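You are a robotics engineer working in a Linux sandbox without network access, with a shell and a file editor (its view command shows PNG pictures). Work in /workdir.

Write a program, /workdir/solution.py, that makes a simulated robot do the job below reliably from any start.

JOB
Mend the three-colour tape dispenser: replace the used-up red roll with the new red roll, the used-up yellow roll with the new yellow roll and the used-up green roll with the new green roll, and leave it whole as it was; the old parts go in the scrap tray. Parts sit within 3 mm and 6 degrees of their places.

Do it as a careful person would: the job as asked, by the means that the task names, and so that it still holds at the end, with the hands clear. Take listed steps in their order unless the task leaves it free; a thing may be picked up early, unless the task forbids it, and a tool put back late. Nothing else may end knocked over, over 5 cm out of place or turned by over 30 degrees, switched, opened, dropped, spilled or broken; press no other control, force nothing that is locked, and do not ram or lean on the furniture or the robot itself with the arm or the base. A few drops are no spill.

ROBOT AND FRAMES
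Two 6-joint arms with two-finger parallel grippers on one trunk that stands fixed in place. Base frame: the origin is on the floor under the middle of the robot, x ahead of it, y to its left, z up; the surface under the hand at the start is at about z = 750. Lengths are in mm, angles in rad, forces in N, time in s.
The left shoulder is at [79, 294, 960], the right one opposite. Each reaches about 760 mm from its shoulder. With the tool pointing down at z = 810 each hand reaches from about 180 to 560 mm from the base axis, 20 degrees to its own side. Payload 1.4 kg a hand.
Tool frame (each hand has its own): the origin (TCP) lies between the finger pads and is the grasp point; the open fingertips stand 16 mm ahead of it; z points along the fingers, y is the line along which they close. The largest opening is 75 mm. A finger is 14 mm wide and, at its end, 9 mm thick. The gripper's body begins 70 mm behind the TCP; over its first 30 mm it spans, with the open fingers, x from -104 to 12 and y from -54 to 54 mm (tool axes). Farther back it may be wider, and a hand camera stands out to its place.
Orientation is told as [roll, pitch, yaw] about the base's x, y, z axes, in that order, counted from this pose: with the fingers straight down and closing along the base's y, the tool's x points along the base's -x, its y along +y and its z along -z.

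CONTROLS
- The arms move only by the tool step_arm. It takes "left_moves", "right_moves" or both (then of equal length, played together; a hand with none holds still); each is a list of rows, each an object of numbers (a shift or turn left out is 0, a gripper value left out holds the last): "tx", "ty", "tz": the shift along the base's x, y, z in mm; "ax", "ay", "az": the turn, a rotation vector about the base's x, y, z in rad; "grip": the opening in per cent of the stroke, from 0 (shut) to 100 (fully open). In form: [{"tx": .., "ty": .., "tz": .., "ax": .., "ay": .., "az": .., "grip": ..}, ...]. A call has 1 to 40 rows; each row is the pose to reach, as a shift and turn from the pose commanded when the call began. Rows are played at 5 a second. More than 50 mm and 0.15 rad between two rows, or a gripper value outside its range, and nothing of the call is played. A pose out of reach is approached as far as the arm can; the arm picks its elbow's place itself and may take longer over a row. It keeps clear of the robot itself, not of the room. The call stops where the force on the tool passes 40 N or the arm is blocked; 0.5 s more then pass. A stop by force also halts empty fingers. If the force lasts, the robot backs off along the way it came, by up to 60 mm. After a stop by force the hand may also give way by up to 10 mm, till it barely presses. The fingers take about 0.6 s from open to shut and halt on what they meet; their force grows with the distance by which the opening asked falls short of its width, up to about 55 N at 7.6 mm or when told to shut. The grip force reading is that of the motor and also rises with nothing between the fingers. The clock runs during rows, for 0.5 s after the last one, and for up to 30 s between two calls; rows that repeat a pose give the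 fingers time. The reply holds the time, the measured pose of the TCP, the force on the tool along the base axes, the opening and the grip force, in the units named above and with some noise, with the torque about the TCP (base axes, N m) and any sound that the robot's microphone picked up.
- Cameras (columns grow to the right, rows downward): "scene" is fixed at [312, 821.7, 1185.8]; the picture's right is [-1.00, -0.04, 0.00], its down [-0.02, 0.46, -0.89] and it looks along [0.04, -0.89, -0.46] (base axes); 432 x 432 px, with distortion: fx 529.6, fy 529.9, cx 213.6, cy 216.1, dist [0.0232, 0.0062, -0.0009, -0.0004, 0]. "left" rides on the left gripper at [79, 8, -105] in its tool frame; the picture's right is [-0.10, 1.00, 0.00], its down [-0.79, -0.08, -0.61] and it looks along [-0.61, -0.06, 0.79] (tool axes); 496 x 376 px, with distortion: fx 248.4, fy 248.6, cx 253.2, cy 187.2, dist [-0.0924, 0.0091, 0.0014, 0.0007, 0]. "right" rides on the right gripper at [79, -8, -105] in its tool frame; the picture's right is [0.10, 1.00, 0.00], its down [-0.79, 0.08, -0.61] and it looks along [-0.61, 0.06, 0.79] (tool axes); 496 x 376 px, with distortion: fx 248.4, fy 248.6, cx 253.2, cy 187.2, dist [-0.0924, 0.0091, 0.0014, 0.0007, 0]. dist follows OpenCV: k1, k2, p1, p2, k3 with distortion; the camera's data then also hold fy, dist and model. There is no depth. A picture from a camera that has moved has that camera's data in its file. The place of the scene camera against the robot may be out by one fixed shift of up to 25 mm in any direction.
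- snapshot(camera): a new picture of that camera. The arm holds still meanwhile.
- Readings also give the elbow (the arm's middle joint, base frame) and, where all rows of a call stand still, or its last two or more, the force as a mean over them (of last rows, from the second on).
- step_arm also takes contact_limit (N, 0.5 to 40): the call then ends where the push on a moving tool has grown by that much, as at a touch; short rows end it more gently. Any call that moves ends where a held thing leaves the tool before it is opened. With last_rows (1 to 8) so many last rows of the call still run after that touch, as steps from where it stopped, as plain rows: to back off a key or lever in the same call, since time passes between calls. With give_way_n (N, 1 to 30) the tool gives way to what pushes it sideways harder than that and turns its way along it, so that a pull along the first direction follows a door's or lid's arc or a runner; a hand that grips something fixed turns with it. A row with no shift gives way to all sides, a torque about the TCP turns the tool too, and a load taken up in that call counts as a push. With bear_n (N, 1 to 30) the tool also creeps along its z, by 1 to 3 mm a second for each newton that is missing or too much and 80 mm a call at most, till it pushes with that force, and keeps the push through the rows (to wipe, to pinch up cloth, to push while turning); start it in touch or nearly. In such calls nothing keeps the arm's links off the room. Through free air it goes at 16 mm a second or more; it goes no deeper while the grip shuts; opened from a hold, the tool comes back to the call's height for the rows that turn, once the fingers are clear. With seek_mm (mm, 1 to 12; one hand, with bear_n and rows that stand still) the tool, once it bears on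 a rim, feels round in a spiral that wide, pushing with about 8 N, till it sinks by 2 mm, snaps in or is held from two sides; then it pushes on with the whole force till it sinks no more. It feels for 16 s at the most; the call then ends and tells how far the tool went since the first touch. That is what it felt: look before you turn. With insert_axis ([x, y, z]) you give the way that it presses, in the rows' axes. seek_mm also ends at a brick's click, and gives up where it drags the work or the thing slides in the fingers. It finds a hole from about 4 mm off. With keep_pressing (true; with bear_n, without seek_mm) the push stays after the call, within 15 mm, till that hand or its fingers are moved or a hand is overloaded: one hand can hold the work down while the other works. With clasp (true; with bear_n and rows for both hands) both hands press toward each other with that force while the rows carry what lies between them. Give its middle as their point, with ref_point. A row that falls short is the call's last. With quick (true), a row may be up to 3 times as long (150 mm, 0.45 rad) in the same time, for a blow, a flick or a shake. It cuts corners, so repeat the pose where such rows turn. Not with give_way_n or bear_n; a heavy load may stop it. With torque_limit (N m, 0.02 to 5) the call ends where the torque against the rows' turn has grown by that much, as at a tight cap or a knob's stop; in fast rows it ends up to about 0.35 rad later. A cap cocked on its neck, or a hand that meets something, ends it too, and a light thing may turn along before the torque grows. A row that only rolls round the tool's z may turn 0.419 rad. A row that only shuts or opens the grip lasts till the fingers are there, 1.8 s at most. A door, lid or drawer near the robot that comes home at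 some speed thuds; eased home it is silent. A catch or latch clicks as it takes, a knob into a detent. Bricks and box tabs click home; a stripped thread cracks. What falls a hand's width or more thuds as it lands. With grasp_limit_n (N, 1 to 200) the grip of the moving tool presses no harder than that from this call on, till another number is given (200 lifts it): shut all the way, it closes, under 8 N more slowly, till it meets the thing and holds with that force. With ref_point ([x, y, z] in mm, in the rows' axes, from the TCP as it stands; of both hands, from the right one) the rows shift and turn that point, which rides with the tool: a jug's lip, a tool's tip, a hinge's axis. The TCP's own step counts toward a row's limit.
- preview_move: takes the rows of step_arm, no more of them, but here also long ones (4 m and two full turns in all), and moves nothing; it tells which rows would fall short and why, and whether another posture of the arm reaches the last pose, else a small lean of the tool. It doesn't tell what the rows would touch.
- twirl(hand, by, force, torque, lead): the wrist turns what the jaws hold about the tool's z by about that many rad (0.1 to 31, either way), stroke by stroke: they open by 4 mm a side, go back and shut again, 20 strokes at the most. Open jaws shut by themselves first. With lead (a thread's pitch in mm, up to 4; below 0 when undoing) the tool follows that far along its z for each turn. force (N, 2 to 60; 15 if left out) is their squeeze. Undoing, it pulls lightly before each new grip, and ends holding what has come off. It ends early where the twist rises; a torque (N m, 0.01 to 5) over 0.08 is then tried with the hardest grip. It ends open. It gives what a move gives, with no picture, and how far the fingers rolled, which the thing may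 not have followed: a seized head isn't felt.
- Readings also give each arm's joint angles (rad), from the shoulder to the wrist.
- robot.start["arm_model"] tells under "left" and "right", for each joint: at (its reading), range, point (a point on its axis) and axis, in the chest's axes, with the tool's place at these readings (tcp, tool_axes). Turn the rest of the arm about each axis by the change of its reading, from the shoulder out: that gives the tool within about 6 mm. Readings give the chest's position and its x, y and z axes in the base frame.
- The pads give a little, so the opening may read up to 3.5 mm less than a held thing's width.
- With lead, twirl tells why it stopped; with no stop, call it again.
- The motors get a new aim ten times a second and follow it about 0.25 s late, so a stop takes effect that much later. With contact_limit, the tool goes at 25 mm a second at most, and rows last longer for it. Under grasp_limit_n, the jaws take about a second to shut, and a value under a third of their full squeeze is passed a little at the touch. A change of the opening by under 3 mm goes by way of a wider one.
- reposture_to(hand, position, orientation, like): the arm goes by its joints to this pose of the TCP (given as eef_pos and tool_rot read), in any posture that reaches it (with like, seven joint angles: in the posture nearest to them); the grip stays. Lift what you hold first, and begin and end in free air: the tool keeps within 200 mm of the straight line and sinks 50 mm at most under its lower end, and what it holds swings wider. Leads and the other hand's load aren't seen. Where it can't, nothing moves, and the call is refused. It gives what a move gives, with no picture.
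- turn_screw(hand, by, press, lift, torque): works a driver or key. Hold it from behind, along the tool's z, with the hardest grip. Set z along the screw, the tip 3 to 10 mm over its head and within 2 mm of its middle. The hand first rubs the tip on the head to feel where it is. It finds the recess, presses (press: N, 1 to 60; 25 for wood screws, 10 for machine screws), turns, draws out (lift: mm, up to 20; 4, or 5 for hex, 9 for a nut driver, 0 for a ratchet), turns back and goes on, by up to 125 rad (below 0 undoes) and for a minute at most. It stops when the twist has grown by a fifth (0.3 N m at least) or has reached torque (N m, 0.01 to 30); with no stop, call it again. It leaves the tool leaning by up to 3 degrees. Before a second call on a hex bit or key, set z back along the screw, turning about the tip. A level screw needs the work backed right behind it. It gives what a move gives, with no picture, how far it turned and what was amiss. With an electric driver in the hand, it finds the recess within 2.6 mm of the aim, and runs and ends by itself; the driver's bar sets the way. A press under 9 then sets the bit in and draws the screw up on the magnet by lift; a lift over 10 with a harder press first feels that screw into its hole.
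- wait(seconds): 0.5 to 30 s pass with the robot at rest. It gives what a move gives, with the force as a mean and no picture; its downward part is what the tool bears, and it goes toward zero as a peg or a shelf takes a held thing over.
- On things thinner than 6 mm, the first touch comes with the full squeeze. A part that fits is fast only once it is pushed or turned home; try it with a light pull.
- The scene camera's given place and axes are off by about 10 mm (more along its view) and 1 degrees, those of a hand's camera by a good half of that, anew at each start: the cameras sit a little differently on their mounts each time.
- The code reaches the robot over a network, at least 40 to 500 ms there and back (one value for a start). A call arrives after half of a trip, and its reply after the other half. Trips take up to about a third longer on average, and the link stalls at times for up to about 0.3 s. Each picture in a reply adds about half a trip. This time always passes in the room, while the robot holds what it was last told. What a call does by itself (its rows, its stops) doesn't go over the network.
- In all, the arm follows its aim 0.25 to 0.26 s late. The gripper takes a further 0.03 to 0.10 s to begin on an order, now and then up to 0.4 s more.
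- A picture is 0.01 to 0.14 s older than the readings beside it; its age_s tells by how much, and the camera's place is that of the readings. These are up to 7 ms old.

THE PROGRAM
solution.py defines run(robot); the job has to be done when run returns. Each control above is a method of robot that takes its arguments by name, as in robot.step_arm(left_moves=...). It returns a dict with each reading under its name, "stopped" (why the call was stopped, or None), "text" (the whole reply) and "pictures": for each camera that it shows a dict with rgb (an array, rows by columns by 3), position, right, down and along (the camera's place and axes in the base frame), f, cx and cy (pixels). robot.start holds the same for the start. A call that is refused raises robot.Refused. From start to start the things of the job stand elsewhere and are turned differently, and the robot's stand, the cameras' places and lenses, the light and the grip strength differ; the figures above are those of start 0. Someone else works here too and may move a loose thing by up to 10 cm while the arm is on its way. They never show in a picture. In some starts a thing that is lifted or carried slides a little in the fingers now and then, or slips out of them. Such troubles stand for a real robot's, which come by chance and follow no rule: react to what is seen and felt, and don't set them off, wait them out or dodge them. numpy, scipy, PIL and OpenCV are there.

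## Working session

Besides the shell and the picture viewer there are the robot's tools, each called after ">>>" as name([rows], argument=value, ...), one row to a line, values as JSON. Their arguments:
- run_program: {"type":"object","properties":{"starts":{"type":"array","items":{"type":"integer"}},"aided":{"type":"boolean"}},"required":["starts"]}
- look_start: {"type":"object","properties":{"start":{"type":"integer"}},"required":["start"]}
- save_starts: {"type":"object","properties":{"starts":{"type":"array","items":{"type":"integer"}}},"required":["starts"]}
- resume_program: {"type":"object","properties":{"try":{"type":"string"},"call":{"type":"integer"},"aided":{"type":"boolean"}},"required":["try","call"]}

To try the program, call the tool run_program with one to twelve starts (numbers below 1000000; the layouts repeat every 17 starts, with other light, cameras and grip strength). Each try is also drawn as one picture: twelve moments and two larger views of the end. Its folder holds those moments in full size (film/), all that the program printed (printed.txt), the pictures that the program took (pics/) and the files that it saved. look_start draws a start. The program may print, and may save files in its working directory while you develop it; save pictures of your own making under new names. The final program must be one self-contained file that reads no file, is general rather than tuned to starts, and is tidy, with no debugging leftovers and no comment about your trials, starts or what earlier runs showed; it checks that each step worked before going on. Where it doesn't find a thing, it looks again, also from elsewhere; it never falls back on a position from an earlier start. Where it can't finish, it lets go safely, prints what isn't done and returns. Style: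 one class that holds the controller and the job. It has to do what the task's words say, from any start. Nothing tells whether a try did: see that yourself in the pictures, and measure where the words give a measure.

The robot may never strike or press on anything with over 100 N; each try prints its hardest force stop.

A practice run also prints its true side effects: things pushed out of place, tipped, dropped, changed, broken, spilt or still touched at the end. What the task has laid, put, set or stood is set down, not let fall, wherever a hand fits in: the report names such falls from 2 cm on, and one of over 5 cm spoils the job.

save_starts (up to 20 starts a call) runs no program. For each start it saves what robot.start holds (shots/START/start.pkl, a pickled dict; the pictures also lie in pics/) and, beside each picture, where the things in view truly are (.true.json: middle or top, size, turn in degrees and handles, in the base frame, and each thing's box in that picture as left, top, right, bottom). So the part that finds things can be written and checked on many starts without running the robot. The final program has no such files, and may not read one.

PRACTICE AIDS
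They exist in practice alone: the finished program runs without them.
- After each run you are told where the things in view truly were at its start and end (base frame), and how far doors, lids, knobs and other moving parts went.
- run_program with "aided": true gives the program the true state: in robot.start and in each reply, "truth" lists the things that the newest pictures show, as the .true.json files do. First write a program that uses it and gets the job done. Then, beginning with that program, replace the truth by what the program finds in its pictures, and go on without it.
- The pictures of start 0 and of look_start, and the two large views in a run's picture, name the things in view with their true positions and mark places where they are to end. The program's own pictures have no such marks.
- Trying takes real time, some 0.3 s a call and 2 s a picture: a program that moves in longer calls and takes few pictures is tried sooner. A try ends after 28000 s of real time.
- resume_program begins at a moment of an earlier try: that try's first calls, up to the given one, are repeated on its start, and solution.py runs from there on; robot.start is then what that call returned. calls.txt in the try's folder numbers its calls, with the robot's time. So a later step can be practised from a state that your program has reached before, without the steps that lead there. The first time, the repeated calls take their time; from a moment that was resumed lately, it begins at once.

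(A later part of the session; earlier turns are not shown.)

```bash
cd /workdir && ls && wc -l src/*.py && cat solution.py && ls drops.* && grep -n "stayed" src/*.py
```

```text
C
G
H
L
S
S2
V
__pycache__
base.py
dev.py
drops.off
fit0.py
fit1.pkl
fit1.py
fit2.py
fit3.py
fit4.py
fit5.pkl
fit5.py
lg.py
lk.py
mock.py
mont.py
old
pics
reach.py
runs
shots
show_truth.py
solution.py
src
start0
sub.py
t_34.py
t_a.py
t_bay.py
t_bias.py
t_black.py
t_black2.py
t_body.py
t_cost.py
t_creep.py
t_edge.py
t_edge2.py
t_find.py
t_geo.py
t_guard.py
t_guard2.py
t_guard3.py
t_hand.py
t_held.py
t_held2.py
t_ho.py
t_ho2.py
t_ho3.py
t_ho4.py
t_how.py
t_how2.py
t_insp.py
t_jam.py
t_jam2.py
t_jam3.py
t_jam4.py
t_lag.py
t_loose.py
t_loose2.py
t_meet.py
t_moved.py
t_nose.py
t_nose2.py
t_paint.py
t_paint2.py
t_paint3.py
t_paint4.py
t_pairs.py
t_pairs2.py
t_pairs3.py
t_plan.py
t_pm.py
t_ro.py
t_roles.py
t_room.py
t_room2.py
t_seatg.py
t_sp.py
t_sp2.py
t_spot.py
t_swing.py
t_tr.py
t_track.py
t_tray.py
v
vis.py
x_body.py
x_body2.py
x_drop.py
x_lag.py
zoom.py
   222 src/a_geometry.py
   145 src/b_vision.py
   228 src/c_models.py
   192 src/d_find.py
   254 src/e_robot.py
   334 src/f_see.py
   224 src/g_plan.py
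   376 src/h_job.py
  1975 total
import sys; sys.path.insert(0,'/workdir')
from dev import run
drops.off
src/h_job.py:35:            stayed = apart(self.place_of(thing), before)[0] < 18 and norm(turn_of(change)) < 0.2
src/h_job.py:37:            if stayed and (not fresh or gain < 40 or attempt > 1):
```

```bash
cd /workdir && cat src/h_job.py
```

```text
    # ---------------------------------------------------------------------------- handling

    def sight(self, hand, thing):
        """Look at a resting thing, and note where it is now."""
        view = self.look(hand)
        if self.bays[thing.colour] is thing:
            self.need_dispenser(view)
        elif not self.locate(view, thing):
            thing.place = None
            raise Trouble(f"the {thing.name} is not where it was")
        elif thing.place is not None and not self.in_tray(thing):
            self.note_edges(view, thing)

    def need_dispenser(self, view):
        """Go on only if the view shows the dispenser; else look for it."""
        if not view.dispenser:
            self.recover()
            if not any(other.dispenser for other in self.look_around(self.dispenser[:3, 3])):
                raise Trouble("the dispenser is nowhere to be seen")
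            raise Trouble("the dispenser was not where it had been")

    def over(self, hand, thing, planner, opening=None):
        """Go above a resting thing and look at it; gives the plan, fitted to what was seen."""
        self.park(hand.other)
        plan = planner()
        for attempt in range(4):
            if not plan:
                raise Trouble(f"the {thing.name} is out of the {hand.name} hand's reach")
            before = self.place_of(thing)
            self.travel(hand, shift(Z * HOVER) @ plan.T, opening)
            self.sight(hand, thing)
            change, heights, fresh = self.place_of(thing) @ inverse(before), self.relief(thing), planner()
            plan.T = change @ plan.T
            stayed = apart(self.place_of(thing), before)[0] < 18 and norm(turn_of(change)) < 0.2
            gain = fresh and self.crowding(plan.T, plan.width, heights) - self.crowding(fresh.T, plan.width, heights)
            if stayed and (not fresh or gain < 40 or attempt > 1):
                return plan
            plan = fresh
        raise Trouble(f"the {thing.name} does not stay in its place")

    def pick(self, hand, thing, grips):
        """Take up a resting thing with one of these grips, and see how it lies in the hand."""
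        plan = self.over(hand, thing, lambda: self.plan_pick(hand, thing, grips), 2 * max(thing.radius, COLLAR) + SPARE)
        width = girth(thing, plan.grip)
        self.approach(hand, plan.T, (26, 14, 6, 0))
        self.settle(hand, plan.T, 1.2, 3)
        if apart(self.tool(hand), plan.T)[0] > 5 or not self.shut(hand, thing.force, width):
            for side in (-1, 1) if hand.width > width else ():
                self.bumps[cells_near(apply(plan.T, (0, side * (thing.radius + 8), 12)), 7)] = 1
            raise Trouble(f"the {hand.name} hand does not get hold of the {thing.name}")
        self.take(hand, thing, self.place_of(thing))
        if thing.spindle and not from_side(hand.holds):
            thing.spindle = 0
        self.withdraw(hand)
        self.look(hand)

    def above(self, hand, place):
        """Carry a thing to above a place and look; gives the place as the hand will have it."""
        self.park(hand.other)
        plan = self.plan(hand, place, [hand.holds], 2 * hand.held.radius, self.relief())
        if not plan:
            raise Trouble(f"a place is out of the {hand.name} hand's reach")
        self.travel(hand, shift(Z * 55) @ plan.T)
        return plan.T @ plan.grip, self.look(hand)

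    def put_down(self, hand, place):
        """Lower what a hand holds onto a place and let go; a loose spindle rises as its pin meets the desk."""
        thing, standing = hand.held, place[2, 0] > 0.9
        self.approach(hand, place @ inverse(hand.holds), (26, 14, 6, 1))
        if standing and thing.radius > DRUM and thing.spindle is not None:
            self.settle(hand, shift(Z * 1.5) @ place @ inverse(hand.holds), 3, 2)
            thing.spindle, thing.fast = STANDS_OUT, False
        self.open(hand, hand.width + SPARE)
        thing.place = None if thing.radius == DRUM and abs(place[2, 0]) > 0.3 else place
        thing.hint, thing.shifted = place[:3, 3], True
        self.withdraw(hand)

    def set_aside(self, hand):
        """Set a thing down on the bare desk. A spindle cannot stand, so it is first taken from the side."""
        if hand.held.radius == DRUM and not from_side(hand.holds) and self.hand_over(hand, DRUM_GRIPS):
            hand = hand.other
        self.put_down(hand, self.above(hand, self.free_spot(hand))[0])

    def meet(self, holder, plan, opening):
        """Bring the free hand to what the other holds; gives that thing's place."""
        taker, thing = holder.other, holder.held
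        holder.meetings += 1
        if max(apart(plan.place, self.tool(holder) @ holder.holds)) > 0.01:
            self.park(taker)
            self.travel(holder, plan.place @ inverse(holder.holds))
            self.look(holder)
        place = self.tool(holder) @ holder.holds
        way = (place @ plan.T)[:3, :3] @ BACK
        self.travel(taker, shift(way * 80) @ place @ plan.T, opening)
        for gaps, slack in (((), 16), ((45, 26), 5)):
            self.approach(taker, place @ plan.T, gaps, way)
            view = self.look(taker)
            found = self.measure(view, model_of(thing), place, slack, 0.04)
            if found.score > 0.5:
                # Where little of the thing shows, its distance is no surer than the arms' readings are.
                ray = unit(place[:3, 3] - view.camera[:3, 3]) * (found.count < 55 and thing.radius == ROLL)
                place = shift(ray * (ray @ difference(place, found.place)[:3]) / 2) @ found.place
            elif not gaps:
                raise Trouble(f"the {taker.name} hand does not see the {thing.name}")
        self.approach(taker, place @ plan.T, (19, 12, 6, 0), way)
        self.settle(taker, place @ plan.T, 1.5, 2)
        return place

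    def back_off(self, hand):
        self.withdraw(hand, self.tool(hand)[:3, :3] @ BACK, 80)

    def hand_over(self, giver, grips):
        """Pass a thing to the other hand, if that can take it with one of these grips."""
        taker, thing = giver.other, giver.held
        width = girth(thing, grips[0])
        plan = not taker.held and self.meeting(giver, grips, width)
        if not plan:
            return False
        place = self.meet(giver, plan, width + SPARE)
        if not self.shut(taker, thing.force, width):
            raise Trouble(f"the {taker.name} hand closed to {taker.width} mm at the {thing.name}")
        self.take(taker, thing, place)
        self.open(giver, giver.width + 10)
        self.back_off(giver)
        self.look(taker)
        return True

    def obtain(self, thing, hand, grips, suits):
        """Get a thing into a hand with a grip that suits, by way of the other hand or the desk if need be."""
        other = hand.other
        if not grips:
            raise Trouble(f"no grip on the {thing.name} will do")
        for _ in range(7):
            if hand.held is thing and suits(hand.holds):
                return
            if other.held is thing and not hand.held:
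                if not self.hand_over(other, grips):
                    self.set_aside(other)
                continue
            taker, choice = (hand, None) if hand.held else self.taker_for(thing, hand, grips)
            if not taker.held:
                self.pick(taker, thing, choice)
            elif not (taker.held is thing and self.hand_over(taker, self.counter_grips(thing, taker.holds))):
                self.set_aside(taker)
        raise Trouble(f"the {hand.name} hand does not get a good grip on the {thing.name}")

    def counter_grips(self, thing, grip):
        return self.end_grips(thing) if from_side(grip) else self.side_grips(thing)

    def taker_for(self, thing, hand, grips):
        """Which hand should pick a thing up, and how, if it is wanted in this hand with these grips."""
        if self.place_of(thing) is None:
            self.search(thing)
        counter, every = self.counter_grips(thing, grips[0]), self.side_grips(thing) + self.end_grips(thing)
        odd, other, width = self.odd_grips(thing), hand.other, girth(thing, grips[0])
        roomy = [grip for grip in counter
                 if any(room > ROOMY - 1 for room, _ in self.pairings(grip, girth(thing, grip), grips, width))]
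        for taker, choice in ((hand, grips), (other, roomy[:3]), (other, counter), (hand, every), (other, every),
                              (other, odd), (hand, odd)):
            if self.plan_pick(taker, thing, choice):
                return taker, choice
        thing.hint, thing.place = self.place_of(thing)[:3, 3], None
        raise Trouble(f"the {thing.name} lies where neither hand can take it")

    # ---------------------------------------------------------------------------- the job

    def ready_roll(self, roll):
        """Make sure that a new roll stands where the helper can work on it with ease."""
        holder = self.holder(roll)
        if not holder:
            if roll.place is None:
                self.search(roll)
            if roll.place[2, 0] > 0.98 and self.plan_thread(roll, COLLAR_GRIPS):
                easy = self.plan_pick(self.helper, roll, TOP_GRIPS[:3])
                if roll.shifted or easy and easy.cost < 80:
                    return
            holder = min(self.hands, key=lambda hand: getattr(self.plan_pick(hand, roll, TOP_GRIPS), "cost", np.inf))
        self.obtain(roll, holder, TOP_GRIPS, lambda grip: not from_side(grip))
        self.set_aside(holder)

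    def draw_spindle(self, colour):
        """The keeper lifts the used-up roll out of its bay; the helper draws the spindle from it."""
        core, spindle, roll = self.cores[colour], self.spindles[colour], self.rolls[colour]
        keeper, hand = self.keeper, self.helper
        self.ready_roll(roll)
        self.obtain(core, keeper, CORE_GRIPS, from_side)
        plan = self.meeting(keeper, self.good_grips(self.plan_thread, roll, COLLAR_GRIPS), 2 * COLLAR)
        if not plan:
            self.set_aside(keeper)
            raise Trouble(f"the fingers do not fit round the collar of the {spindle.name}")
        place = self.meet(keeper, plan, 2 * COLLAR + 12)
        for back in (1.5, 3, 5, None):
            if self.shut(hand, core.force, 2 * COLLAR):
                break
            if back is None or hand.width < 2 * COLLAR:
                raise Trouble(f"the {hand.name} hand closed to {hand.width} mm at the {spindle.name}")
            self.open(hand, 2 * COLLAR + 10)
            self.settle(hand, place @ shift(X * back) @ plan.T, 0.8)
        self.shut(hand, spindle.force, 2 * COLLAR)
        self.take(hand, spindle, place @ shift(X * core.spindle))
        start, core.fast = self.tool(hand), False
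        for distance in (24, 60):
            self.line(hand, shift(place[:3, 0] * distance) @ start, 4)
        core.spindle = None
        self.look(keeper)

    def scrap(self, colour):
        """Lay the used-up roll in the scrap tray, and see that it is there."""
        core = self.cores[colour]
        if self.tray is None:
            self.find_tray()
        if core.place is None and not self.holder(core):
            self.search(core)
        if not self.in_tray(core):
            hand = self.porter(core)
            self.obtain(core, hand, CORE_GRIPS + TOP_GRIPS, lambda grip: True)
            place = self.scrap_spot(hand)
            if place is None:
                self.find_tray()
                raise Trouble("no free place in the scrap tray is in reach")
            place, view = self.above(hand, self.tray @ place)
            place = inverse(self.tray) @ place
            self.follow_tray(view)
            place = self.tray @ place
            if any(other.done and apart(other.place, place)[0] < 34 for other in self.cores.values()):
                raise Trouble("the place in the scrap tray is taken")
            self.put_down(hand, place)
            self.sight(hand, core)
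        core.done = self.in_tray(core)

    def in_tray(self, thing):
        if thing.place is None or self.tray is None:
            return False
        local = apply(inverse(self.tray), thing.place[:3, 3])
        return (np.abs(local[:2]) < TRAY.half - 8).all() and local[2] < 35

    def thread(self, colour):
        """Put the spindle into the new roll, nose first, till its pin stands on the desk."""
        hand, spindle, roll = self.helper, self.spindles[colour], self.rolls[colour]
        self.ready_roll(roll)
        self.obtain(spindle, hand, self.good_grips(self.plan_thread, roll, SPINDLE_GRIPS),
                    lambda grip: self.plan_thread(roll, [grip]))
        plan = self.over(hand, roll, lambda: self.plan_thread(roll, [hand.holds]))
        attitude, aside = (plan.T @ plan.grip)[:3, :3], unit(plan.T[:3, 0] * (1, 1, 0)) * self.aside()

        def aim():
            return pose(attitude, roll.place[:3, 3] + Z * STANDS_OUT + aside) @ inverse(hand.holds)
        self.approach(hand, aim(), (38, 29))
        self.sight(hand, roll)
        self.lower_into(hand, aim(), (25, 22, 19, 16, 12, 6, 1), 5.5)
        self.open(hand, 2 * COLLAR + SPARE)
        roll.spindle = STANDS_OUT
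        self.withdraw(hand, distance=30)

    def push_home(self, roll):
        """The helper's fingertips push on the collar till the spindle snaps into the roll."""
        plan = self.meeting(self.keeper, PUSH_GRIPS, 0)
        if not plan:
            self.set_aside(self.keeper)
            raise Trouble(f"the spindle in the {roll.name} is out of reach")
        plan.T, self.sounds = shift(X * (roll.spindle + 2)) @ plan.T, ""
        place = self.meet(self.keeper, plan, 11)
        for depth in range(8, 45 + int(roll.spindle), 7):
            if "snap" not in self.sounds:
                self.line(self.helper, place @ shift(X * -depth) @ plan.T, 4)
        roll.spindle, roll.fast = 0, "snap" in self.sounds
        self.back_off(self.helper)
        self.look(self.keeper)
        roll.fast = roll.spindle == 0

    def seat(self, colour):
        """Lower the new roll with its spindle into the bay, and see that it sits there."""
        hand, roll = self.keeper, self.rolls[colour]
        self.obtain(roll, hand, self.good_grips(self.plan_seat, roll, ROLL_GRIPS),
                    lambda grip: self.plan_seat(roll, [grip]))
        if not roll.fast:
            return self.push_home(roll)
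        before = self.bay(colour)
        place, view = self.above(hand, before)
        self.need_dispenser(view)
        if apart(before, self.bay(colour))[0] > 15:
            raise Trouble("the dispenser is not where it was")

        def aim(along):
            return self.bay(colour) @ shift(X * along) @ inverse(before) @ place @ inverse(hand.holds)
        # The spindle enters midway between the walls, and then leans its collar toward one of them.
        midway = (NOSE - SPINDLE) / 2 + self.aside()
        self.approach(hand, aim(midway), (46, 38))
        self.look(hand)
        self.lower_into(hand, aim(midway), (33, 29, 25, 21, 15, 14), 19)
        self.lower_into(hand, aim(0.5), (9, 4, 0, 0), 8)
        if not roll.fast:
            raise Trouble(f"the spindle has come loose in the {roll.name}")
        self.open(hand, 2 * ROLL + 12)
        self.bays[colour] = roll
        self.withdraw(hand)
        self.inspect(roll, self.look(hand))

    def inspect(self, roll, view):
        """See whether a new roll sits in its bay within 3 mm and 6 degrees."""
        bay = self.bay(roll.colour)
        found = self.measure(view, model_of(roll), bay, 10, 0.1)
        roll.done = found.score > 0.5 and self.in_bay(roll.colour, found.place)
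        if not roll.done:
            self.bays[roll.colour], roll.hint = None, bay[:3, 3]
            roll.place = found.place if found.score > 0.5 else None
            raise Trouble(f"the {roll.name} does not sit in its bay")

    def recover(self):
        """After trouble: feel what the hands still hold, and get them clear."""
        for hand in self.hands:
            with suppress(Exception):
                self.send(hand, [hand.read] * 3)
        for hand in self.hands:
            if hand.held and hand.width < hand.gripped - 6:
                hand.held.hint, hand.held = self.tool(hand)[:3, 3], None
        for hand in sorted(self.hands, key=lambda hand: bool(hand.held)):
            core = hand.held and self.cores[hand.held.colour]
            if core and hand.held.radius == DRUM and core.spindle is not None:
                hand.held = None if hand.other.held is core else core
            with suppress(Exception):
                if not hand.held:
                    self.open(hand, min(hand.width + 12, STROKE))
                if apart(self.tool(hand), self.tool(hand.other))[0] < 70:
                    self.back_off(hand)
                elif self.lowest(hand, self.tool(hand)) < TABLE + 60:
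                    self.withdraw(hand)

    def attempt(self, step, *arguments):
        """Take a step, and recover if it fails; tell whether it worked."""
        try:
            step(*arguments)
        except Exception as trouble:
            print(trouble)
            self.recover()
            return False
        return True

    def renew(self, colour):
        """Take the steps that one colour still needs, each up to a few times."""
        core, roll, tries = self.cores[colour], self.rolls[colour], Counter()
        self.share_work(roll)
        while not (core.done and roll.done):
            to_scrap = not core.done and tries[self.scrap] < TRIES
            if core.spindle is not None:
                step = self.draw_spindle
            elif to_scrap and (not self.helper.held or self.porter(core).held is core):
                step = self.scrap
            else:
                step = self.thread if roll.spindle is None else self.seat
            tries[step] += 1
            if tries[step] > TRIES or roll.done and step != self.scrap:
                return
            self.attempt(step, colour)

    def let_go(self):
        """Set down whatever the hands still hold, and take them away."""
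        for hand in self.hands * 2:
            if hand.held:
                self.attempt(self.set_aside, hand)
            self.attempt(self.park, hand)

    def mend(self):
        """Do the job, with a second round for whatever the first left undone."""
        if self.attempt(self.survey) or self.attempt(self.survey):
            for colour in COLOURS * 2:
                self.attempt(self.renew, colour)
                self.let_go()
        undone = [f"the {core.name} is not in the scrap tray" for core in self.cores.values() if not core.done]
        undone += [f"the {roll.name} is not in its bay" for roll in self.rolls.values() if not roll.done]
        print(f"Not done: {'; '.join(undone)}." if undone else "The dispenser is mended.")


def run(robot):
    Mender(robot).mend()
```

```bash
cd /workdir && cat src/e_robot.py src/f_see.py
```

```text
# ------------------------------------------------------------------------------------ the robot

REACH_MARGIN = 0.1
SAFE_HEIGHT = TABLE + 105
DOWN = np.diag([-1.0, 1.0, -1.0])
BACK = np.array([-0.42, 0.0, -0.91])  # The way, in the tool's frame, in which a hand leaves the other.
TERM_DOUBT = np.radians([2, 2, 2, 2, 2, 2, 0, 0.3, 0.4, 2, 2, 2, 0, 0, 0, 0.4, 0.4, 0.4])
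STANDS_OUT = PIN - HALF
SPARE = 14  # How much wider than a thing the fingers open.
ROOMY = 4.5  # The room between the fingers of both hands that allows for the errors of both arms.
HOVER = 48
TRIES = 7
# Grips, the best first. Those from the side are the ones that fit between the dispenser's walls.
CORE_GRIPS = [in_hand(tilt, along, 9) for tilt, along in
              ((113, -1), (-67, -1), (119, 0), (-74, 1), (125, 2), (106, -2), (-61, -2), (-55, -4))]
ROLL_GRIPS = [in_hand(tilt, along, 9 if tilt > 0 else 10.5) for tilt, along in
              ((113, -1.5), (-71, 2), (119, -0.5), (-74, 3), (125, 1.5), (-67, 0.5), (106, -3.5))]
DRUM_GRIPS = [in_hand(tilt, -6, 10) for tilt in (113, -67, 124, -77, 103, -56, 131, -49)]
TOP_GRIPS = [in_hand(tilt, 0, 13.5) for tilt in (15, 9, 24, 0, 31, -9, 38, -18)]
COLLAR_GRIPS = [in_hand(tilt, HALF, 16.7 + 0.135 * abs(tilt)) for tilt in (24, 17, 31, 9, 38, 0, -9)]
SPINDLE_GRIPS = [shift(Z * -5) @ grip for grip in COLLAR_GRIPS]
PUSH_GRIPS = [in_hand(tilt, SPINDLE, 16) for tilt in (17, 24, 9, 0)]
ALL_AXES = [apply(spin(Z, heading) @ spin(Y, tilt), Z)
            for tilt, count in ((0, 1), (28, 10), (58, 12), (87, 20), (122, 12), (157, 10), (180, 1))
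            for heading in np.arange(count) * 360 / count]
ROLLED = np.array([spin(X, degrees) for degrees in range(0, 360, 5)])
IN_THE_AIR = np.array([shift((x, y, TABLE + 155)) @ spin(Z, heading) @ spin(Y, -rise)
                       for x in (330, 400) for y in (-130, -50, 30, 110)
                       for heading in range(0, 360, 15) for rise in (20, 40, 60)])
Trouble = RuntimeError  # Raised where a step did not go as it should.


class Mender:
    """Both arms, what they know of the desk, and the job."""

    def __init__(self, robot):
        self.robot, start = robot, robot.start
        chest = pose(np.transpose(start["chest axes"]), start["chest position"])
        self.hands = [Record(name=name, arm=make_arm(start["arm_model"][name], chest), held=None,
                             lead=np.zeros(6), camera=nominal_camera(name), terms=slice(18 * k, 18 * k + 18))
                      for k, name in enumerate(SIDE)]
        self.left, self.right = self.hands
        self.left.other, self.right.other = self.right, self.left
        # The keeper works at the bay; the helper draws, threads and pushes the spindle.
        self.keeper, self.helper = self.hands
        self.read(start)
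        for hand in self.hands:
            hand.mount = inverse(hand.read) @ make_view(start["pictures"][hand.name]).camera
        # The joint errors of both arms and the dispenser's x, y and heading, with their covariance.
        self.belief = np.zeros(39)
        self.doubt = np.diag(np.r_[TERM_DOUBT, TERM_DOUBT, 50, 50, 0.3] ** 2)
        self.dispenser = self.tray = None
        self.cores = {c: make_thing(f"used-up {c} roll", c, CORE, 12, 0) for c in COLOURS}
        self.rolls = {c: make_thing(f"new {c} roll", c, ROLL, 18, None) for c in COLOURS}
        self.spindles = {c: make_thing(f"spindle of the {c} roll", c, DRUM, 22, 0) for c in COLOURS}
        self.things = [*self.cores.values(), *self.rolls.values(), *self.spindles.values()]
        self.bays = dict(self.cores)
        # By the desk's cells: how surely bare it is, where close views show edges, where fingers met something.
        self.bare, self.edges, self.bumps = np.zeros((3, *CELLS.shape[:2]))
        self.sounds, self.caught = "", 0

    # ---------------------------------------------------------------------------- moving

    def read(self, reply):
        for hand in self.hands:
            rotation = Rotation.from_euler("xyz", reply[hand.name + "_tool_rot"]).as_matrix() @ DOWN
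            hand.read = pose(rotation, reply[hand.name + "_eef_pos"])
            hand.q, hand.width = solve(hand.arm, hand.read), reply[hand.name + "_gripper_width"]

    def errors(self, hand, q):
        return joint_errors(self.belief[hand.terms], joint_loads(hand.arm, q))

    def tool(self, hand, q=None):
        """Where the tool truly is at these joint readings, as far as is known."""
        q = hand.q if q is None else q
        return forward(hand.arm, q + self.errors(hand, q))[0]

    def joints_for(self, hand, T):
        """The joint readings at which the tool truly has this pose, and their margin."""
        true = solve(hand.arm, T)
        q = true - self.errors(hand, true - self.errors(hand, true))
        return np.clip(q, *(hand.arm.range + (0.08, -0.08)).T), min(margin(hand.arm, true), margin(hand.arm, q))

    def as_read(self, hand, T):
        """The pose that the readings give when the tool truly has this one."""
        return forward(hand.arm, self.joints_for(hand, T)[0])[0]

    def reaches(self, hand, T, rise=0):
        """Whether the hand can have this pose and rise straight from it, clear of the trunk."""
        for height in np.linspace(0, rise, 3 if rise else 1):
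            q, room = self.joints_for(hand, shift(Z * height) @ T)
            if room < REACH_MARGIN or not self.clear_of_trunk(hand, q):
                return False
        return True

    def clear_of_trunk(self, hand, q):
        return all(clearance(apply(T, hand_points()), TRUNK) > room
                   for T, room in ((forward(hand.arm, q)[0], 13), (self.tool(hand, q), 3)))

    def send(self, hand, path, opening=None, **options):
        """Play poses, given as they are to be read, as rows; the first that falls short is the last."""
        base, count = hand.read, int(np.ceil(len(path) / np.ceil(len(path) / 20)))
        for first in range(0, len(path), count):
            rows = [dict(zip(("tx", "ty", "tz", "ax", "ay", "az"), difference(T, base).tolist()))
                    for T in path[first:first + count]]
            if opening is not None:
                rows[0]["grip"] = float(min(100, 100 * opening / STROKE))
            try:
                reply = self.robot.step_arm(**{hand.name + "_moves": rows}, **options)
            except self.robot.Refused as reason:
                raise Trouble(f"a move of the {hand.name} arm was refused: {reason}") from reason
            self.read(reply)
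            heard = str(reply.get("heard", ""))
            self.sounds += heard
            if hand.held and "pop" in heard:
                hand.held.fast = False
            if reply["stopped"]:
                hand.lead = np.zeros(6)
                raise Trouble(f"the {hand.name} arm stopped: {reply['stopped']}")
            if "out of reach" in reply["text"]:
                return
            base = path[first:first + count][-1]
        hand.lead = hand.lead + difference(base, hand.read)

    def ease(self, hand):
        """Take back what the command has run ahead of a hand that something held up."""
        lead = norm(hand.lead[:3])
        if lead > 11:
            count = int(max(lead / 20, norm(hand.lead[3:]) / 0.1)) + 2
            backs = np.linspace(0, hand.lead * (5 / lead - 1), count)[1:]
            self.send(hand, [pose(turn(back[3:]) @ hand.read[:3, :3], hand.read[:3, 3] + back[:3]) for back in backs])

    def line(self, hand, T, step=15, opening=None):
        """Move straight to a true pose."""
        goal = self.as_read(hand, T)
        distance, turning = apart(hand.read, goal)
        count = int(max(distance / step, turning / 0.1)) + 1
        self.send(hand, [blend(hand.read, goal, (k + 1) / count) for k in range(count)], opening)

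    def settle(self, hand, T, within=1.0, tries=4):
        """Work off what the joints' friction leaves of the way; tell whether that succeeded."""
        share, before = 1.0, np.zeros(3)
        for _ in range(tries):
            miss = difference(T, self.tool(hand))[:3]
            if norm(miss) < within:
                break
            share, before = share / 2 if miss @ before < 0 else share, miss
            self.line(hand, blend(self.tool(hand), T, share), 3)
        return apart(self.tool(hand), T)[0] < within + 2

    def approach(self, hand, T, gaps, way=Z):
        """Come toward a pose from one side, mending the course at each gap and never going back."""
        for gap in gaps:
            left = (self.tool(hand)[:3, 3] - T[:3, 3]) @ way
            self.line(hand, shift(way * min(gap, left)) @ T, 4 + max(gap, 0) / 5)

    def lower_into(self, hand, T, gaps, mouth):
        """Lower a held thing gently into an opening; it must get nearer than `mouth` to its place."""
        self.approach(hand, T, gaps)
        if self.tool(hand)[2, 3] - T[2, 3] > mouth:
            self.approach(hand, T, gaps[-1:])
        self.caught = self.caught + 1 if self.tool(hand)[2, 3] - T[2, 3] > mouth else 0
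        if self.caught:
            raise Trouble(f"the {hand.held.name} is caught on an edge")

    def aside(self):
        """How far to aim off the middle of an opening after the thing was caught on its edge."""
        return (0, -1.5, 1.5)[self.caught % 3]

    def withdraw(self, hand, way=Z, distance=50):
        self.ease(hand)
        self.line(hand, shift(way * distance) @ self.tool(hand), 10)

    def lowest(self, hand, T):
        return min(apply(T, hand_points())[:, 2].min(), apply(T, Z * 15)[2] - (30 if hand.held else 0))

    def follow(self, hand, stops, opening=None):
        """Move by the joints from stop to stop; gives the joint readings that the arm has passed."""
        path = [hand.q]
        for stop in stops:
            poses = [forward(hand.arm, q)[0] for q in np.linspace(path[-1], stop, 13)]
            steps = np.array([apart(A, B) for A, B in zip(poses, poses[1:])]) / (32 if hand.held else 42, 0.13)
            path += list(np.linspace(path[-1], stop, int(12 * steps.max()) + 2)[1:])
        self.send(hand, [forward(hand.arm, q)[0] for q in path[1:]], opening)
        return path[:np.argmin([norm(q - hand.q) for q in path]) + 1]

    def route(self, hand, T):
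        """Stops that lead to a pose above everything on the desk, clear of the robot itself and of walls."""
        now, (goal, room), options = self.tool(hand), self.joints_for(hand, T), []
        if room < 0:
            raise Trouble(f"a place is out of the {hand.name} arm's reach")
        for extra in (0, 25, 50, 80, 120):
            stops = []
            for end, q in ((now, hand.q), (T, goal)):
                rise = max(0, SAFE_HEIGHT - self.lowest(hand, end)) + extra
                outward = (end[:3, 3] - hand.arm.points[0]) * (1, 1, 0)
                way = Z + unit(outward) * np.interp(norm(outward), (230, 280, 460, 540), (0.4, 0, 0, -0.5))
                stops.append(self.joints_for(hand, shift(way * rise) @ end)[0] if rise else q)
            way = [(q, self.tool(hand, q)) for q in np.linspace(*stops, 16)]
            walled = [in_side_walls(apply(P, hand_points()), now, T).sum() for _, P in way]
            gaps = [hands_apart(P, STROKE, self.tool(hand.other), hand.other.width) for _, P in way]
            fault = (5 * (max(walled) - max(walled[0], walled[-1])) + max(0, min(gaps[0], gaps[-1], 25) - min(gaps))
                     + 3 * max(0, SAFE_HEIGHT - 12 - min(self.lowest(hand, P) for _, P in way))
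                     + 50 * sum(not self.clear_of_trunk(hand, q) for q, _ in way))
            options.append((fault + extra / 10, [*stops, goal]))
            if not fault:
                break
        return cheapest(options)

    def travel(self, hand, T, opening=None):
        """Go to a pose, straight if it is near and else by a route; come back if the way is barred."""
        def near(limit):
            return norm(self.tool(hand)[:2, 3] - T[:2, 3]) < limit and apart(self.tool(hand), T)[1] < 0.6
        if near(25):
            return self.line(hand, T, 25, opening)
        trail = self.follow(hand, self.route(hand, T), opening)
        if not near(45):
            trail += self.follow(hand, self.route(hand, T), opening)
        if not (near(45) and self.settle(hand, T, 12, 2)):
            self.follow(hand, trail[::-1])
            raise Trouble(f"the {hand.name} hand did not get where it should")
        hand.lead = np.zeros(6)

    def park(self, hand):
        """Take a hand out of the other's way, high up on its own side."""
        side = SIDE[hand.name]
        T = shift((300, 400 * side, 990)) @ spin(Z, 20 * side) @ pose(DOWN) @ spin(Y, -10)
        if apart(self.tool(hand), T)[0] > 30:
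            self.travel(hand, T)

    def open(self, hand, opening):
        self.ease(hand)
        hand.held = None
        self.send(hand, [hand.read], opening)

    def shut(self, hand, force, width):
        """Grip gently, and tell by the opening whether the fingers hold something of this width."""
        self.send(hand, [hand.read], 0, grasp_limit_n=force)
        return -3.5 < hand.width - width < 0.05

    def take(self, hand, thing, place):
        """Note that the hand holds a thing which was at this place."""
        hand.held, hand.gripped, hand.meetings = thing, hand.width, 0
        hand.holds = self.between_pads(inverse(self.tool(hand)) @ place, True)
        thing.place, thing.done = None, False
        if self.bays[thing.colour] is thing:
            self.bays[thing.colour] = None

    @staticmethod
    def between_pads(T, centred=False):
        """The nearest pose that the pads allow to a round thing, with its y along the tool's."""
        axis = T[:3, 0] * (1, 0, 1)
        return axis_pose(T[:3, 3] * (1, not centred, 1), axis, np.cross(axis, Y))

    # ---------------------------------------------------------------------------- seeing

    def view_from(self, hand, picture):
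        view = make_view(picture)
        view.hand, view.width = hand, hand.width
        view.q = solve(hand.arm, view.camera @ inverse(hand.mount))
        view.other = (hand.other.q, hand.other.width)
        return self.placed(view)

    def placed(self, view):
        """Give a hand's view its true place, and the hands that block it."""
        hand = view.hand
        view.camera = self.tool(hand, view.q) @ hand.camera
        other = inverse(view.camera) @ self.tool(hand.other, view.other[0])
        view.solids = (moved(inverse(hand.camera), hand_solids(view.width, 1.0)[:3])
                       + moved(other, hand_solids(view.other[1], 1.5)) + moved(inverse(view.camera), TRUNK[:1]))
        return view

    def snap(self, hand):
        return self.view_from(hand, self.robot.snapshot(camera=hand.name)["pictures"][hand.name])

    def look(self, hand):
        """Take a picture; measure what the hand holds, and learn the arm's errors where possible."""
        view = self.snap(hand)
        hand.q, hand.read, hand.lead = view.q, forward(hand.arm, view.q)[0], np.zeros(6)
        blocked = []
< truncated lines 282-329 >
...ace, other.spindle = view.camera @ other.T, spindle
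            other.paint, _ = paint_match(view, thing.colour, parts_of(thing.radius, spindle), other.T)
            fits.append(other)
        fits = [f for f in fits if (f.spindle is None) == (thing.spindle is None)
                or f.paint > found.paint + 0.07 and f.score > found.score - 0.1]
        return max(fits, key=lambda f: agreement(f) + 0.12 * (f is found))

    def note_spindle(self, thing, spindle, place):
        before, thing.spindle, thing.fast = thing.spindle, spindle, thing.fast and spindle == 0
        if spindle is None and before is not None:
            self.spindles[thing.colour].hint = place[:3, 3]
            raise Trouble(f"the spindle has fallen out of the {thing.name}")
        if spindle is not None and before is None:
            raise Trouble(f"the spindle is in the {thing.name} after all")

    def measure(self, view, model, guess, slack, play, keep=3):
        found = fit(view, model, inverse(view.camera) @ guess, slack, play, keep)
        found.place = view.camera @ found.T
        return found

    def best(self, view, model, guesses, slack, play, score, count):
        """The best of the fits from several guesses, if it is good enough."""
        fits = [self.measure(view, model, guess, slack, play, 2) for guess in guesses]
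        return max((f for f in fits if f.score > score and f.count > count),
                   key=lambda f: f.score * f.count, default=None)

    def dispenser_model(self, _eye):
        filled = [moved(shift(X * BAY[colour]), solids_of(thing)) for colour, thing in self.bays.items() if thing]
        return DISPENSER_EDGES, sum(filled, DISPENSER_SOLIDS)

    def spot_dispenser(self, view, expected=None):
        found = None
        if expected is not None:
            found = self.best(view, self.dispenser_model, [expected], 10, 0.05, 0.66, 120)
        return found or self.best(view, self.dispenser_model, dispenser_guesses(view), 15, 0.08, 0.66, 200)

    def spot_tray(self, view):
        return self.best(view, tray_model, tray_guesses(view), 20, 0.06, 0.7, 45)

    def strange(self, view, thing, places):
        """The places that the view cannot owe to the dispenser's labels or to other known things."""
        if thing.radius == DRUM:
            known = [(self.place_of(other)[:3, 3], 26) for other in self.things
                     if other is not thing and other.spindle is not None and self.place_of(other) is not None]
        else:
            known = [(apply(self.bay(thing.colour), label), 6) for label in LABELS]
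            twin = (self.cores if thing.radius == ROLL else self.rolls)[thing.colour]
            known += [] if self.place_of(twin) is None else [(self.place_of(twin)[:3, 3], twin.radius)]
        eye = view.camera[:3, 3]
        return [place for place in places
                if all(norm(np.cross(at - eye, unit(place - eye))) > radius for at, radius in known)]

    def spot(self, view, thing, near, axes=ALL_AXES):
        """Find a thing however it has come to rest, with its spindle at home, pushed out or lost."""
        places = sorted(self.strange(view, thing, patches(view, thing)), key=lambda place: norm(place - near))
        eye, back, fits = view.camera[:3, 3], inverse(view.camera), []
        for place, spindle in product(places[:4], self.spindle_states(thing)):
            parts, model = parts_of(thing.radius, spindle), round_model(thing.colour, thing.radius, spindle)
            starts = []
            for axis, floor in product(axes, (TABLE, TABLE + 14, TABLE + AXLE_HEIGHT)):
                at = eye + (place - eye) * (floor + resting_height(parts, axis) - eye[2]) / (place[2] - eye[2])
                on_ring = thing.radius == DRUM and floor == TABLE + 14 and any(
                    roll.place is not None and norm(roll.place[:2, 3] - at[:2]) < ROLL for roll in self.rolls.values())
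                if on_ring or self.on_dispenser(at, 10 if floor > TABLE else -10) == (floor > TABLE):
                    if spindle is not None or axis[2] >= 0:
                        starts += sweep(view, model, back @ axis_pose(at, axis, X + Y / 3), 14, 1, rough=True)
            for start in sorted(starts, key=lambda start: -start.score)[:6]:
                found = track(view, model, start.T, 8, 0.25 if len(axes) > 1 else 0.05)
                found.paint, found.shown = paint_match(view, thing.colour, parts, found.T)
                found.place, found.spindle = view.camera @ found.T, spindle
                fits.append(found)
        return max((f for f in fits if agreement(f) > 0.42 and f.paint > 0.7 and f.shown > 0.6),
                   key=lambda f: f.score * f.count * f.paint ** 4, default=None)

    def on_dispenser(self, points, border=0):
        return (np.abs(apply(inverse(self.dispenser), points)[..., :2] - (0, 23)) < np.add((89, 77), border)).all(-1)

    def learn(self, view, found):
        """Update the joint errors from a sight of the dispenser, which stands level on the desk."""
        hand, loads = view.hand, joint_loads(view.hand.arm, view.q)
        moved_since = np.diag(np.r_[np.zeros(36), 60, 60, 0.4] ** 2)
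        for doubt in (self.doubt, self.doubt + moved_since):
            belief = self.belief
            for _ in range(3):
                tool, points, axes = forward(hand.arm, view.q + joint_errors(belief[hand.terms], loads))
                seen = tool @ hand.camera @ found.T
                stands = pose(turn(Z * belief[38]), (*belief[36:38], TABLE + AXLE_HEIGHT))
                miss = difference(seen, stands)
                J = np.r_[np.cross(axes, seen[:3, 3] - points).T, axes.T]
                H = np.zeros((6, 39))
                H[:, hand.terms] = np.c_[J, J * loads, J * np.tanh(loads / 0.1)]
                H[[0, 1, 5], [36, 37, 38]] = -1
                axes = np.kron(np.eye(2), (tool @ hand.camera)[:3, :3])
                S = (H @ doubt @ H.T + 4 * axes @ found.spread @ axes.T + J @ J.T * 0.0015 ** 2
                     + np.diag(np.repeat([0.5, 0.003], 3) ** 2))
                surprise = H @ (belief - self.belief) - miss
                gain = doubt @ H.T @ np.linalg.inv(S)
                belief = self.belief + gain @ surprise
            if surprise @ np.linalg.solve(S, surprise) < 40:
                self.belief, self.doubt = belief, doubt - gain @ S @ gain.T
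                return

    def viewpoints(self, hand, target, distances):
        """Poses of a hand, high above the desk, from which its camera sees a point over the fingers."""
        heading = target - hand.arm.points[0]
        for yaw, lean, side in sorted(lattice((90, 45), (25, 25), (20, 20)).tolist(), key=norm):
            for distance in distances:
                T = (spin(Z, np.degrees(np.arctan2(heading[1], heading[0])) + yaw) @ pose(DOWN)
                     @ spin(X, side) @ spin(Y, -lean - 5))
                T = shift(target - apply(T @ hand.camera, unit([0, -0.3, 1]) * distance)) @ T
                far_aside = in_side_walls(apply(T, hand_points())).any()
                crowded = norm(T[:2, 3] - self.tool(hand.other)[:2, 3]) < 260
                if self.lowest(hand, T) > SAFE_HEIGHT and not (far_aside or crowded) and self.reaches(hand, T):
                    yield T

    def look_around(self, point):
        """Views from above, first of a point and then ever farther from it; then all from elsewhere."""
        targets = sorted(lattice((130, 130), (420, 210), (0, 1)) + MIDDLE, key=lambda p: norm(p - point))
        for skip in (0, 12):
            for target in [np.r_[point[:2], TABLE]] + targets:
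                for hand in sorted(self.hands, key=lambda h: norm(h.arm.points[0] - target) + 150 * bool(h.held)):
                    self.park(hand.other)
                    poses = list(islice(self.viewpoints(hand, target, (270, 340)), skip + 1))
                    if poses:
                        self.travel(hand, poses[-1])
                        yield self.look(hand)
                        break

    def locate(self, view, thing):
        """Look for a resting thing where it was; tell whether the view shows it."""
        expected, upright = thing.place, thing.place[2, 0] > 0.99
        if upright:
            expected = axis_pose(expected[:3, 3], Z, expected[:3, 2])
        thing.hint = expected[:3, 3]
        found = self.measure(view, model_of(thing), expected, 16, 0.03 if upright else 0.15)
        found = self.with_spindle(view, thing, found)
        if agreement(found) < 0.55:
            other = self.spot(view, thing, thing.hint)
            found = other if other and agreement(other) > agreement(found) + 0.05 else found
        if agreement(found) < (0.4 if thing.radius == DRUM else 0.24):
            return False
        self.note_place(view, thing, found, expected[:3, 2])
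        return True

    def note_place(self, view, thing, found, up=Z + X / 9):
        """Note where a thing rests, and what has become of its spindle."""
        axis = found.place[:3, 0] * (-1 if found.spindle is None and found.place[2, 0] < -0.5 else 1)
        thing.place = axis_pose(found.place[:3, 3], axis, up)
        if thing.radius == DRUM:
            thing.place = at_rest(view.camera[:3, 3], thing.place, TABLE + TRAY.floor * self.in_tray(thing))
        self.note_spindle(thing, found.spindle, thing.place)
        if thing.radius > DRUM and thing.fast and self.in_bay(thing.colour, thing.place):
            self.bays[thing.colour], thing.place = thing, None

    def search(self, thing):
        """Find a thing whose place is not known. A doubtful sight counts only when no better one comes."""
        sights, roll, thing.sought = [], self.rolls[thing.colour], thing.sought + 1
        for count, view in enumerate(self.look_around(thing.hint) if thing.missed < 2 else ()):
            self.note_bare(view)
            if thing.radius == DRUM and roll.place is not None and count < 3:
                found = self.spot(view, roll, roll.place[:3, 3])
                if found and found.spindle is not None and agreement(found) > 0.5:
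                    self.note_place(view, roll, found)
            found = self.spot(view, thing, thing.hint)
            if found and (thing.radius > DRUM or agreement(found) > 0.57):
                sights.append((-agreement(found), (view, found)))
            if sights and agreement(cheapest(sights)[1]) > 0.66 - 0.05 * count / thing.sought:
                break
        if not sights:
            thing.missed += 1
            raise Trouble(f"the {thing.name} is nowhere to be seen")
        view, found = cheapest(sights)
        self.note_place(view, thing, found)

    def find_tray(self):
        for view in self.look_around(MIDDLE if self.tray is None else self.tray[:3, 3]):
            found = self.spot_tray(view)
            if found:
                return self.note_tray(view, found)
        raise Trouble("the scrap tray is nowhere to be seen")

    def follow_tray(self, view):
        found = self.measure(view, tray_model, self.tray, 20, 0.03)
        if found.score > 0.6:
            return self.note_tray(view, found)
        self.find_tray()
        raise Trouble("the scrap tray was not where it had been")

    def note_tray(self, view, found):
        """Note where the scrap tray is, and what lies in it."""
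        before, along = self.tray, found.place[:3, 0] * (1, 1, 0)
        self.tray = axis_pose(found.place[:3, 3], along if before is None or along @ before[:3, 0] > 0 else -along, Z)
        self.tray[2, 3] = (self.tray[2, 3] + TABLE) / 2
        for core in self.cores.values():
            if core.done:
                core.place = self.tray @ inverse(before) @ core.place
                found = self.measure(view, model_of(core), core.place, 16, 0.15)
                if found.score > 0.62 and found.count > 30:
                    core.place = found.place

    def calibrate(self, hand, views):
        """Look at the dispenser from unlike postures, to place the camera and learn the joints' errors."""
        middle = apply(self.dispenser, (0, 23, 0))
        choices = [(T, self.joints_for(hand, T)[0]) for T in self.viewpoints(hand, middle, (230, 320))]
        for _ in range(min(4, len(choices))):
            T, _ = max(choices, key=lambda c: min(norm((c[1] - v.q) * (2, 2, 1, 1, 1, 0.5)) for v in views))
            self.travel(hand, T)
            views.append(self.snap(hand))
        self.park(hand)
        views.append(self.snap(hand))
        fits = []
        for view in views:
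            view.solids = []
            fits.append(fit(view, finger_model(view.width), inverse(hand.camera), 14, 0.008))
        fits = sorted(fits, key=lambda f: -f.score * f.count)[:3]
        hand.camera = inverse(blend(blend(fits[0].T, fits[1].T, 0.5), fits[-1].T, 1 / 3))
        for view in views:
            found = self.spot_dispenser(self.placed(view), self.dispenser)
            if found:
                self.learn(view, found)
                self.dispenser = self.placed(view).camera @ found.T

    def note_bare(self, view):
        seen, bare = bare_cells(view)
        self.bare = np.clip(self.bare + 4.0 * bare - seen, -4, 8)

    def note_edges(self, view, thing):
        """Note what a close view shows beside a thing, where fingers might land."""
        view.solids = view.solids + moved(inverse(view.camera) @ thing.place, solids_of(thing))
        seen, sharp = sharp_cells(view)
        seen &= cells_near(thing.place[:3, 3], 70)
        self.edges[seen] = sharp[seen]

    def survey(self):
        """Find the dispenser, calibrate both arms on it, and note what else the views show."""
        pictures = self.robot.start["pictures"]
        views = {hand.name: [self.view_from(hand, pictures[hand.name])] for hand in self.hands}
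        first = chain(views["right"], views["left"], [make_view(pictures["scene"])], self.look_around(MIDDLE))
        found = next(filter(None, map(self.spot_dispenser, first)), None)
        if not found:
            raise Trouble("the dispenser is nowhere to be seen")
        self.dispenser = found.place
        self.belief[36:] = *found.place[:2, 3], np.arctan2(found.place[1, 0], found.place[0, 0])
        self.park(self.left)
        for hand in (self.right, self.left):
            self.calibrate(hand, views[hand.name])
        views = [self.placed(view) for view in views["left"] + views["right"]]

        def surest(fits):
            found = max(filter(None, fits), key=lambda f: f.score ** 2 * f.count / f.T[2, 3], default=None)
            return found and found.place
        tray = surest(self.spot_tray(view) for view in views)
        self.tray = None if tray is None else axis_pose((*tray[:2, 3], TABLE), tray[:3, 0] * (1, 1, 0), Z)
        for roll in self.rolls.values():
            roll.place = surest(self.spot(view, roll, roll.hint, [Z]) for view in views)
        for view in views:
            self.note_bare(view)
        if self.tray is None:
            self.attempt(self.find_tray)
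```

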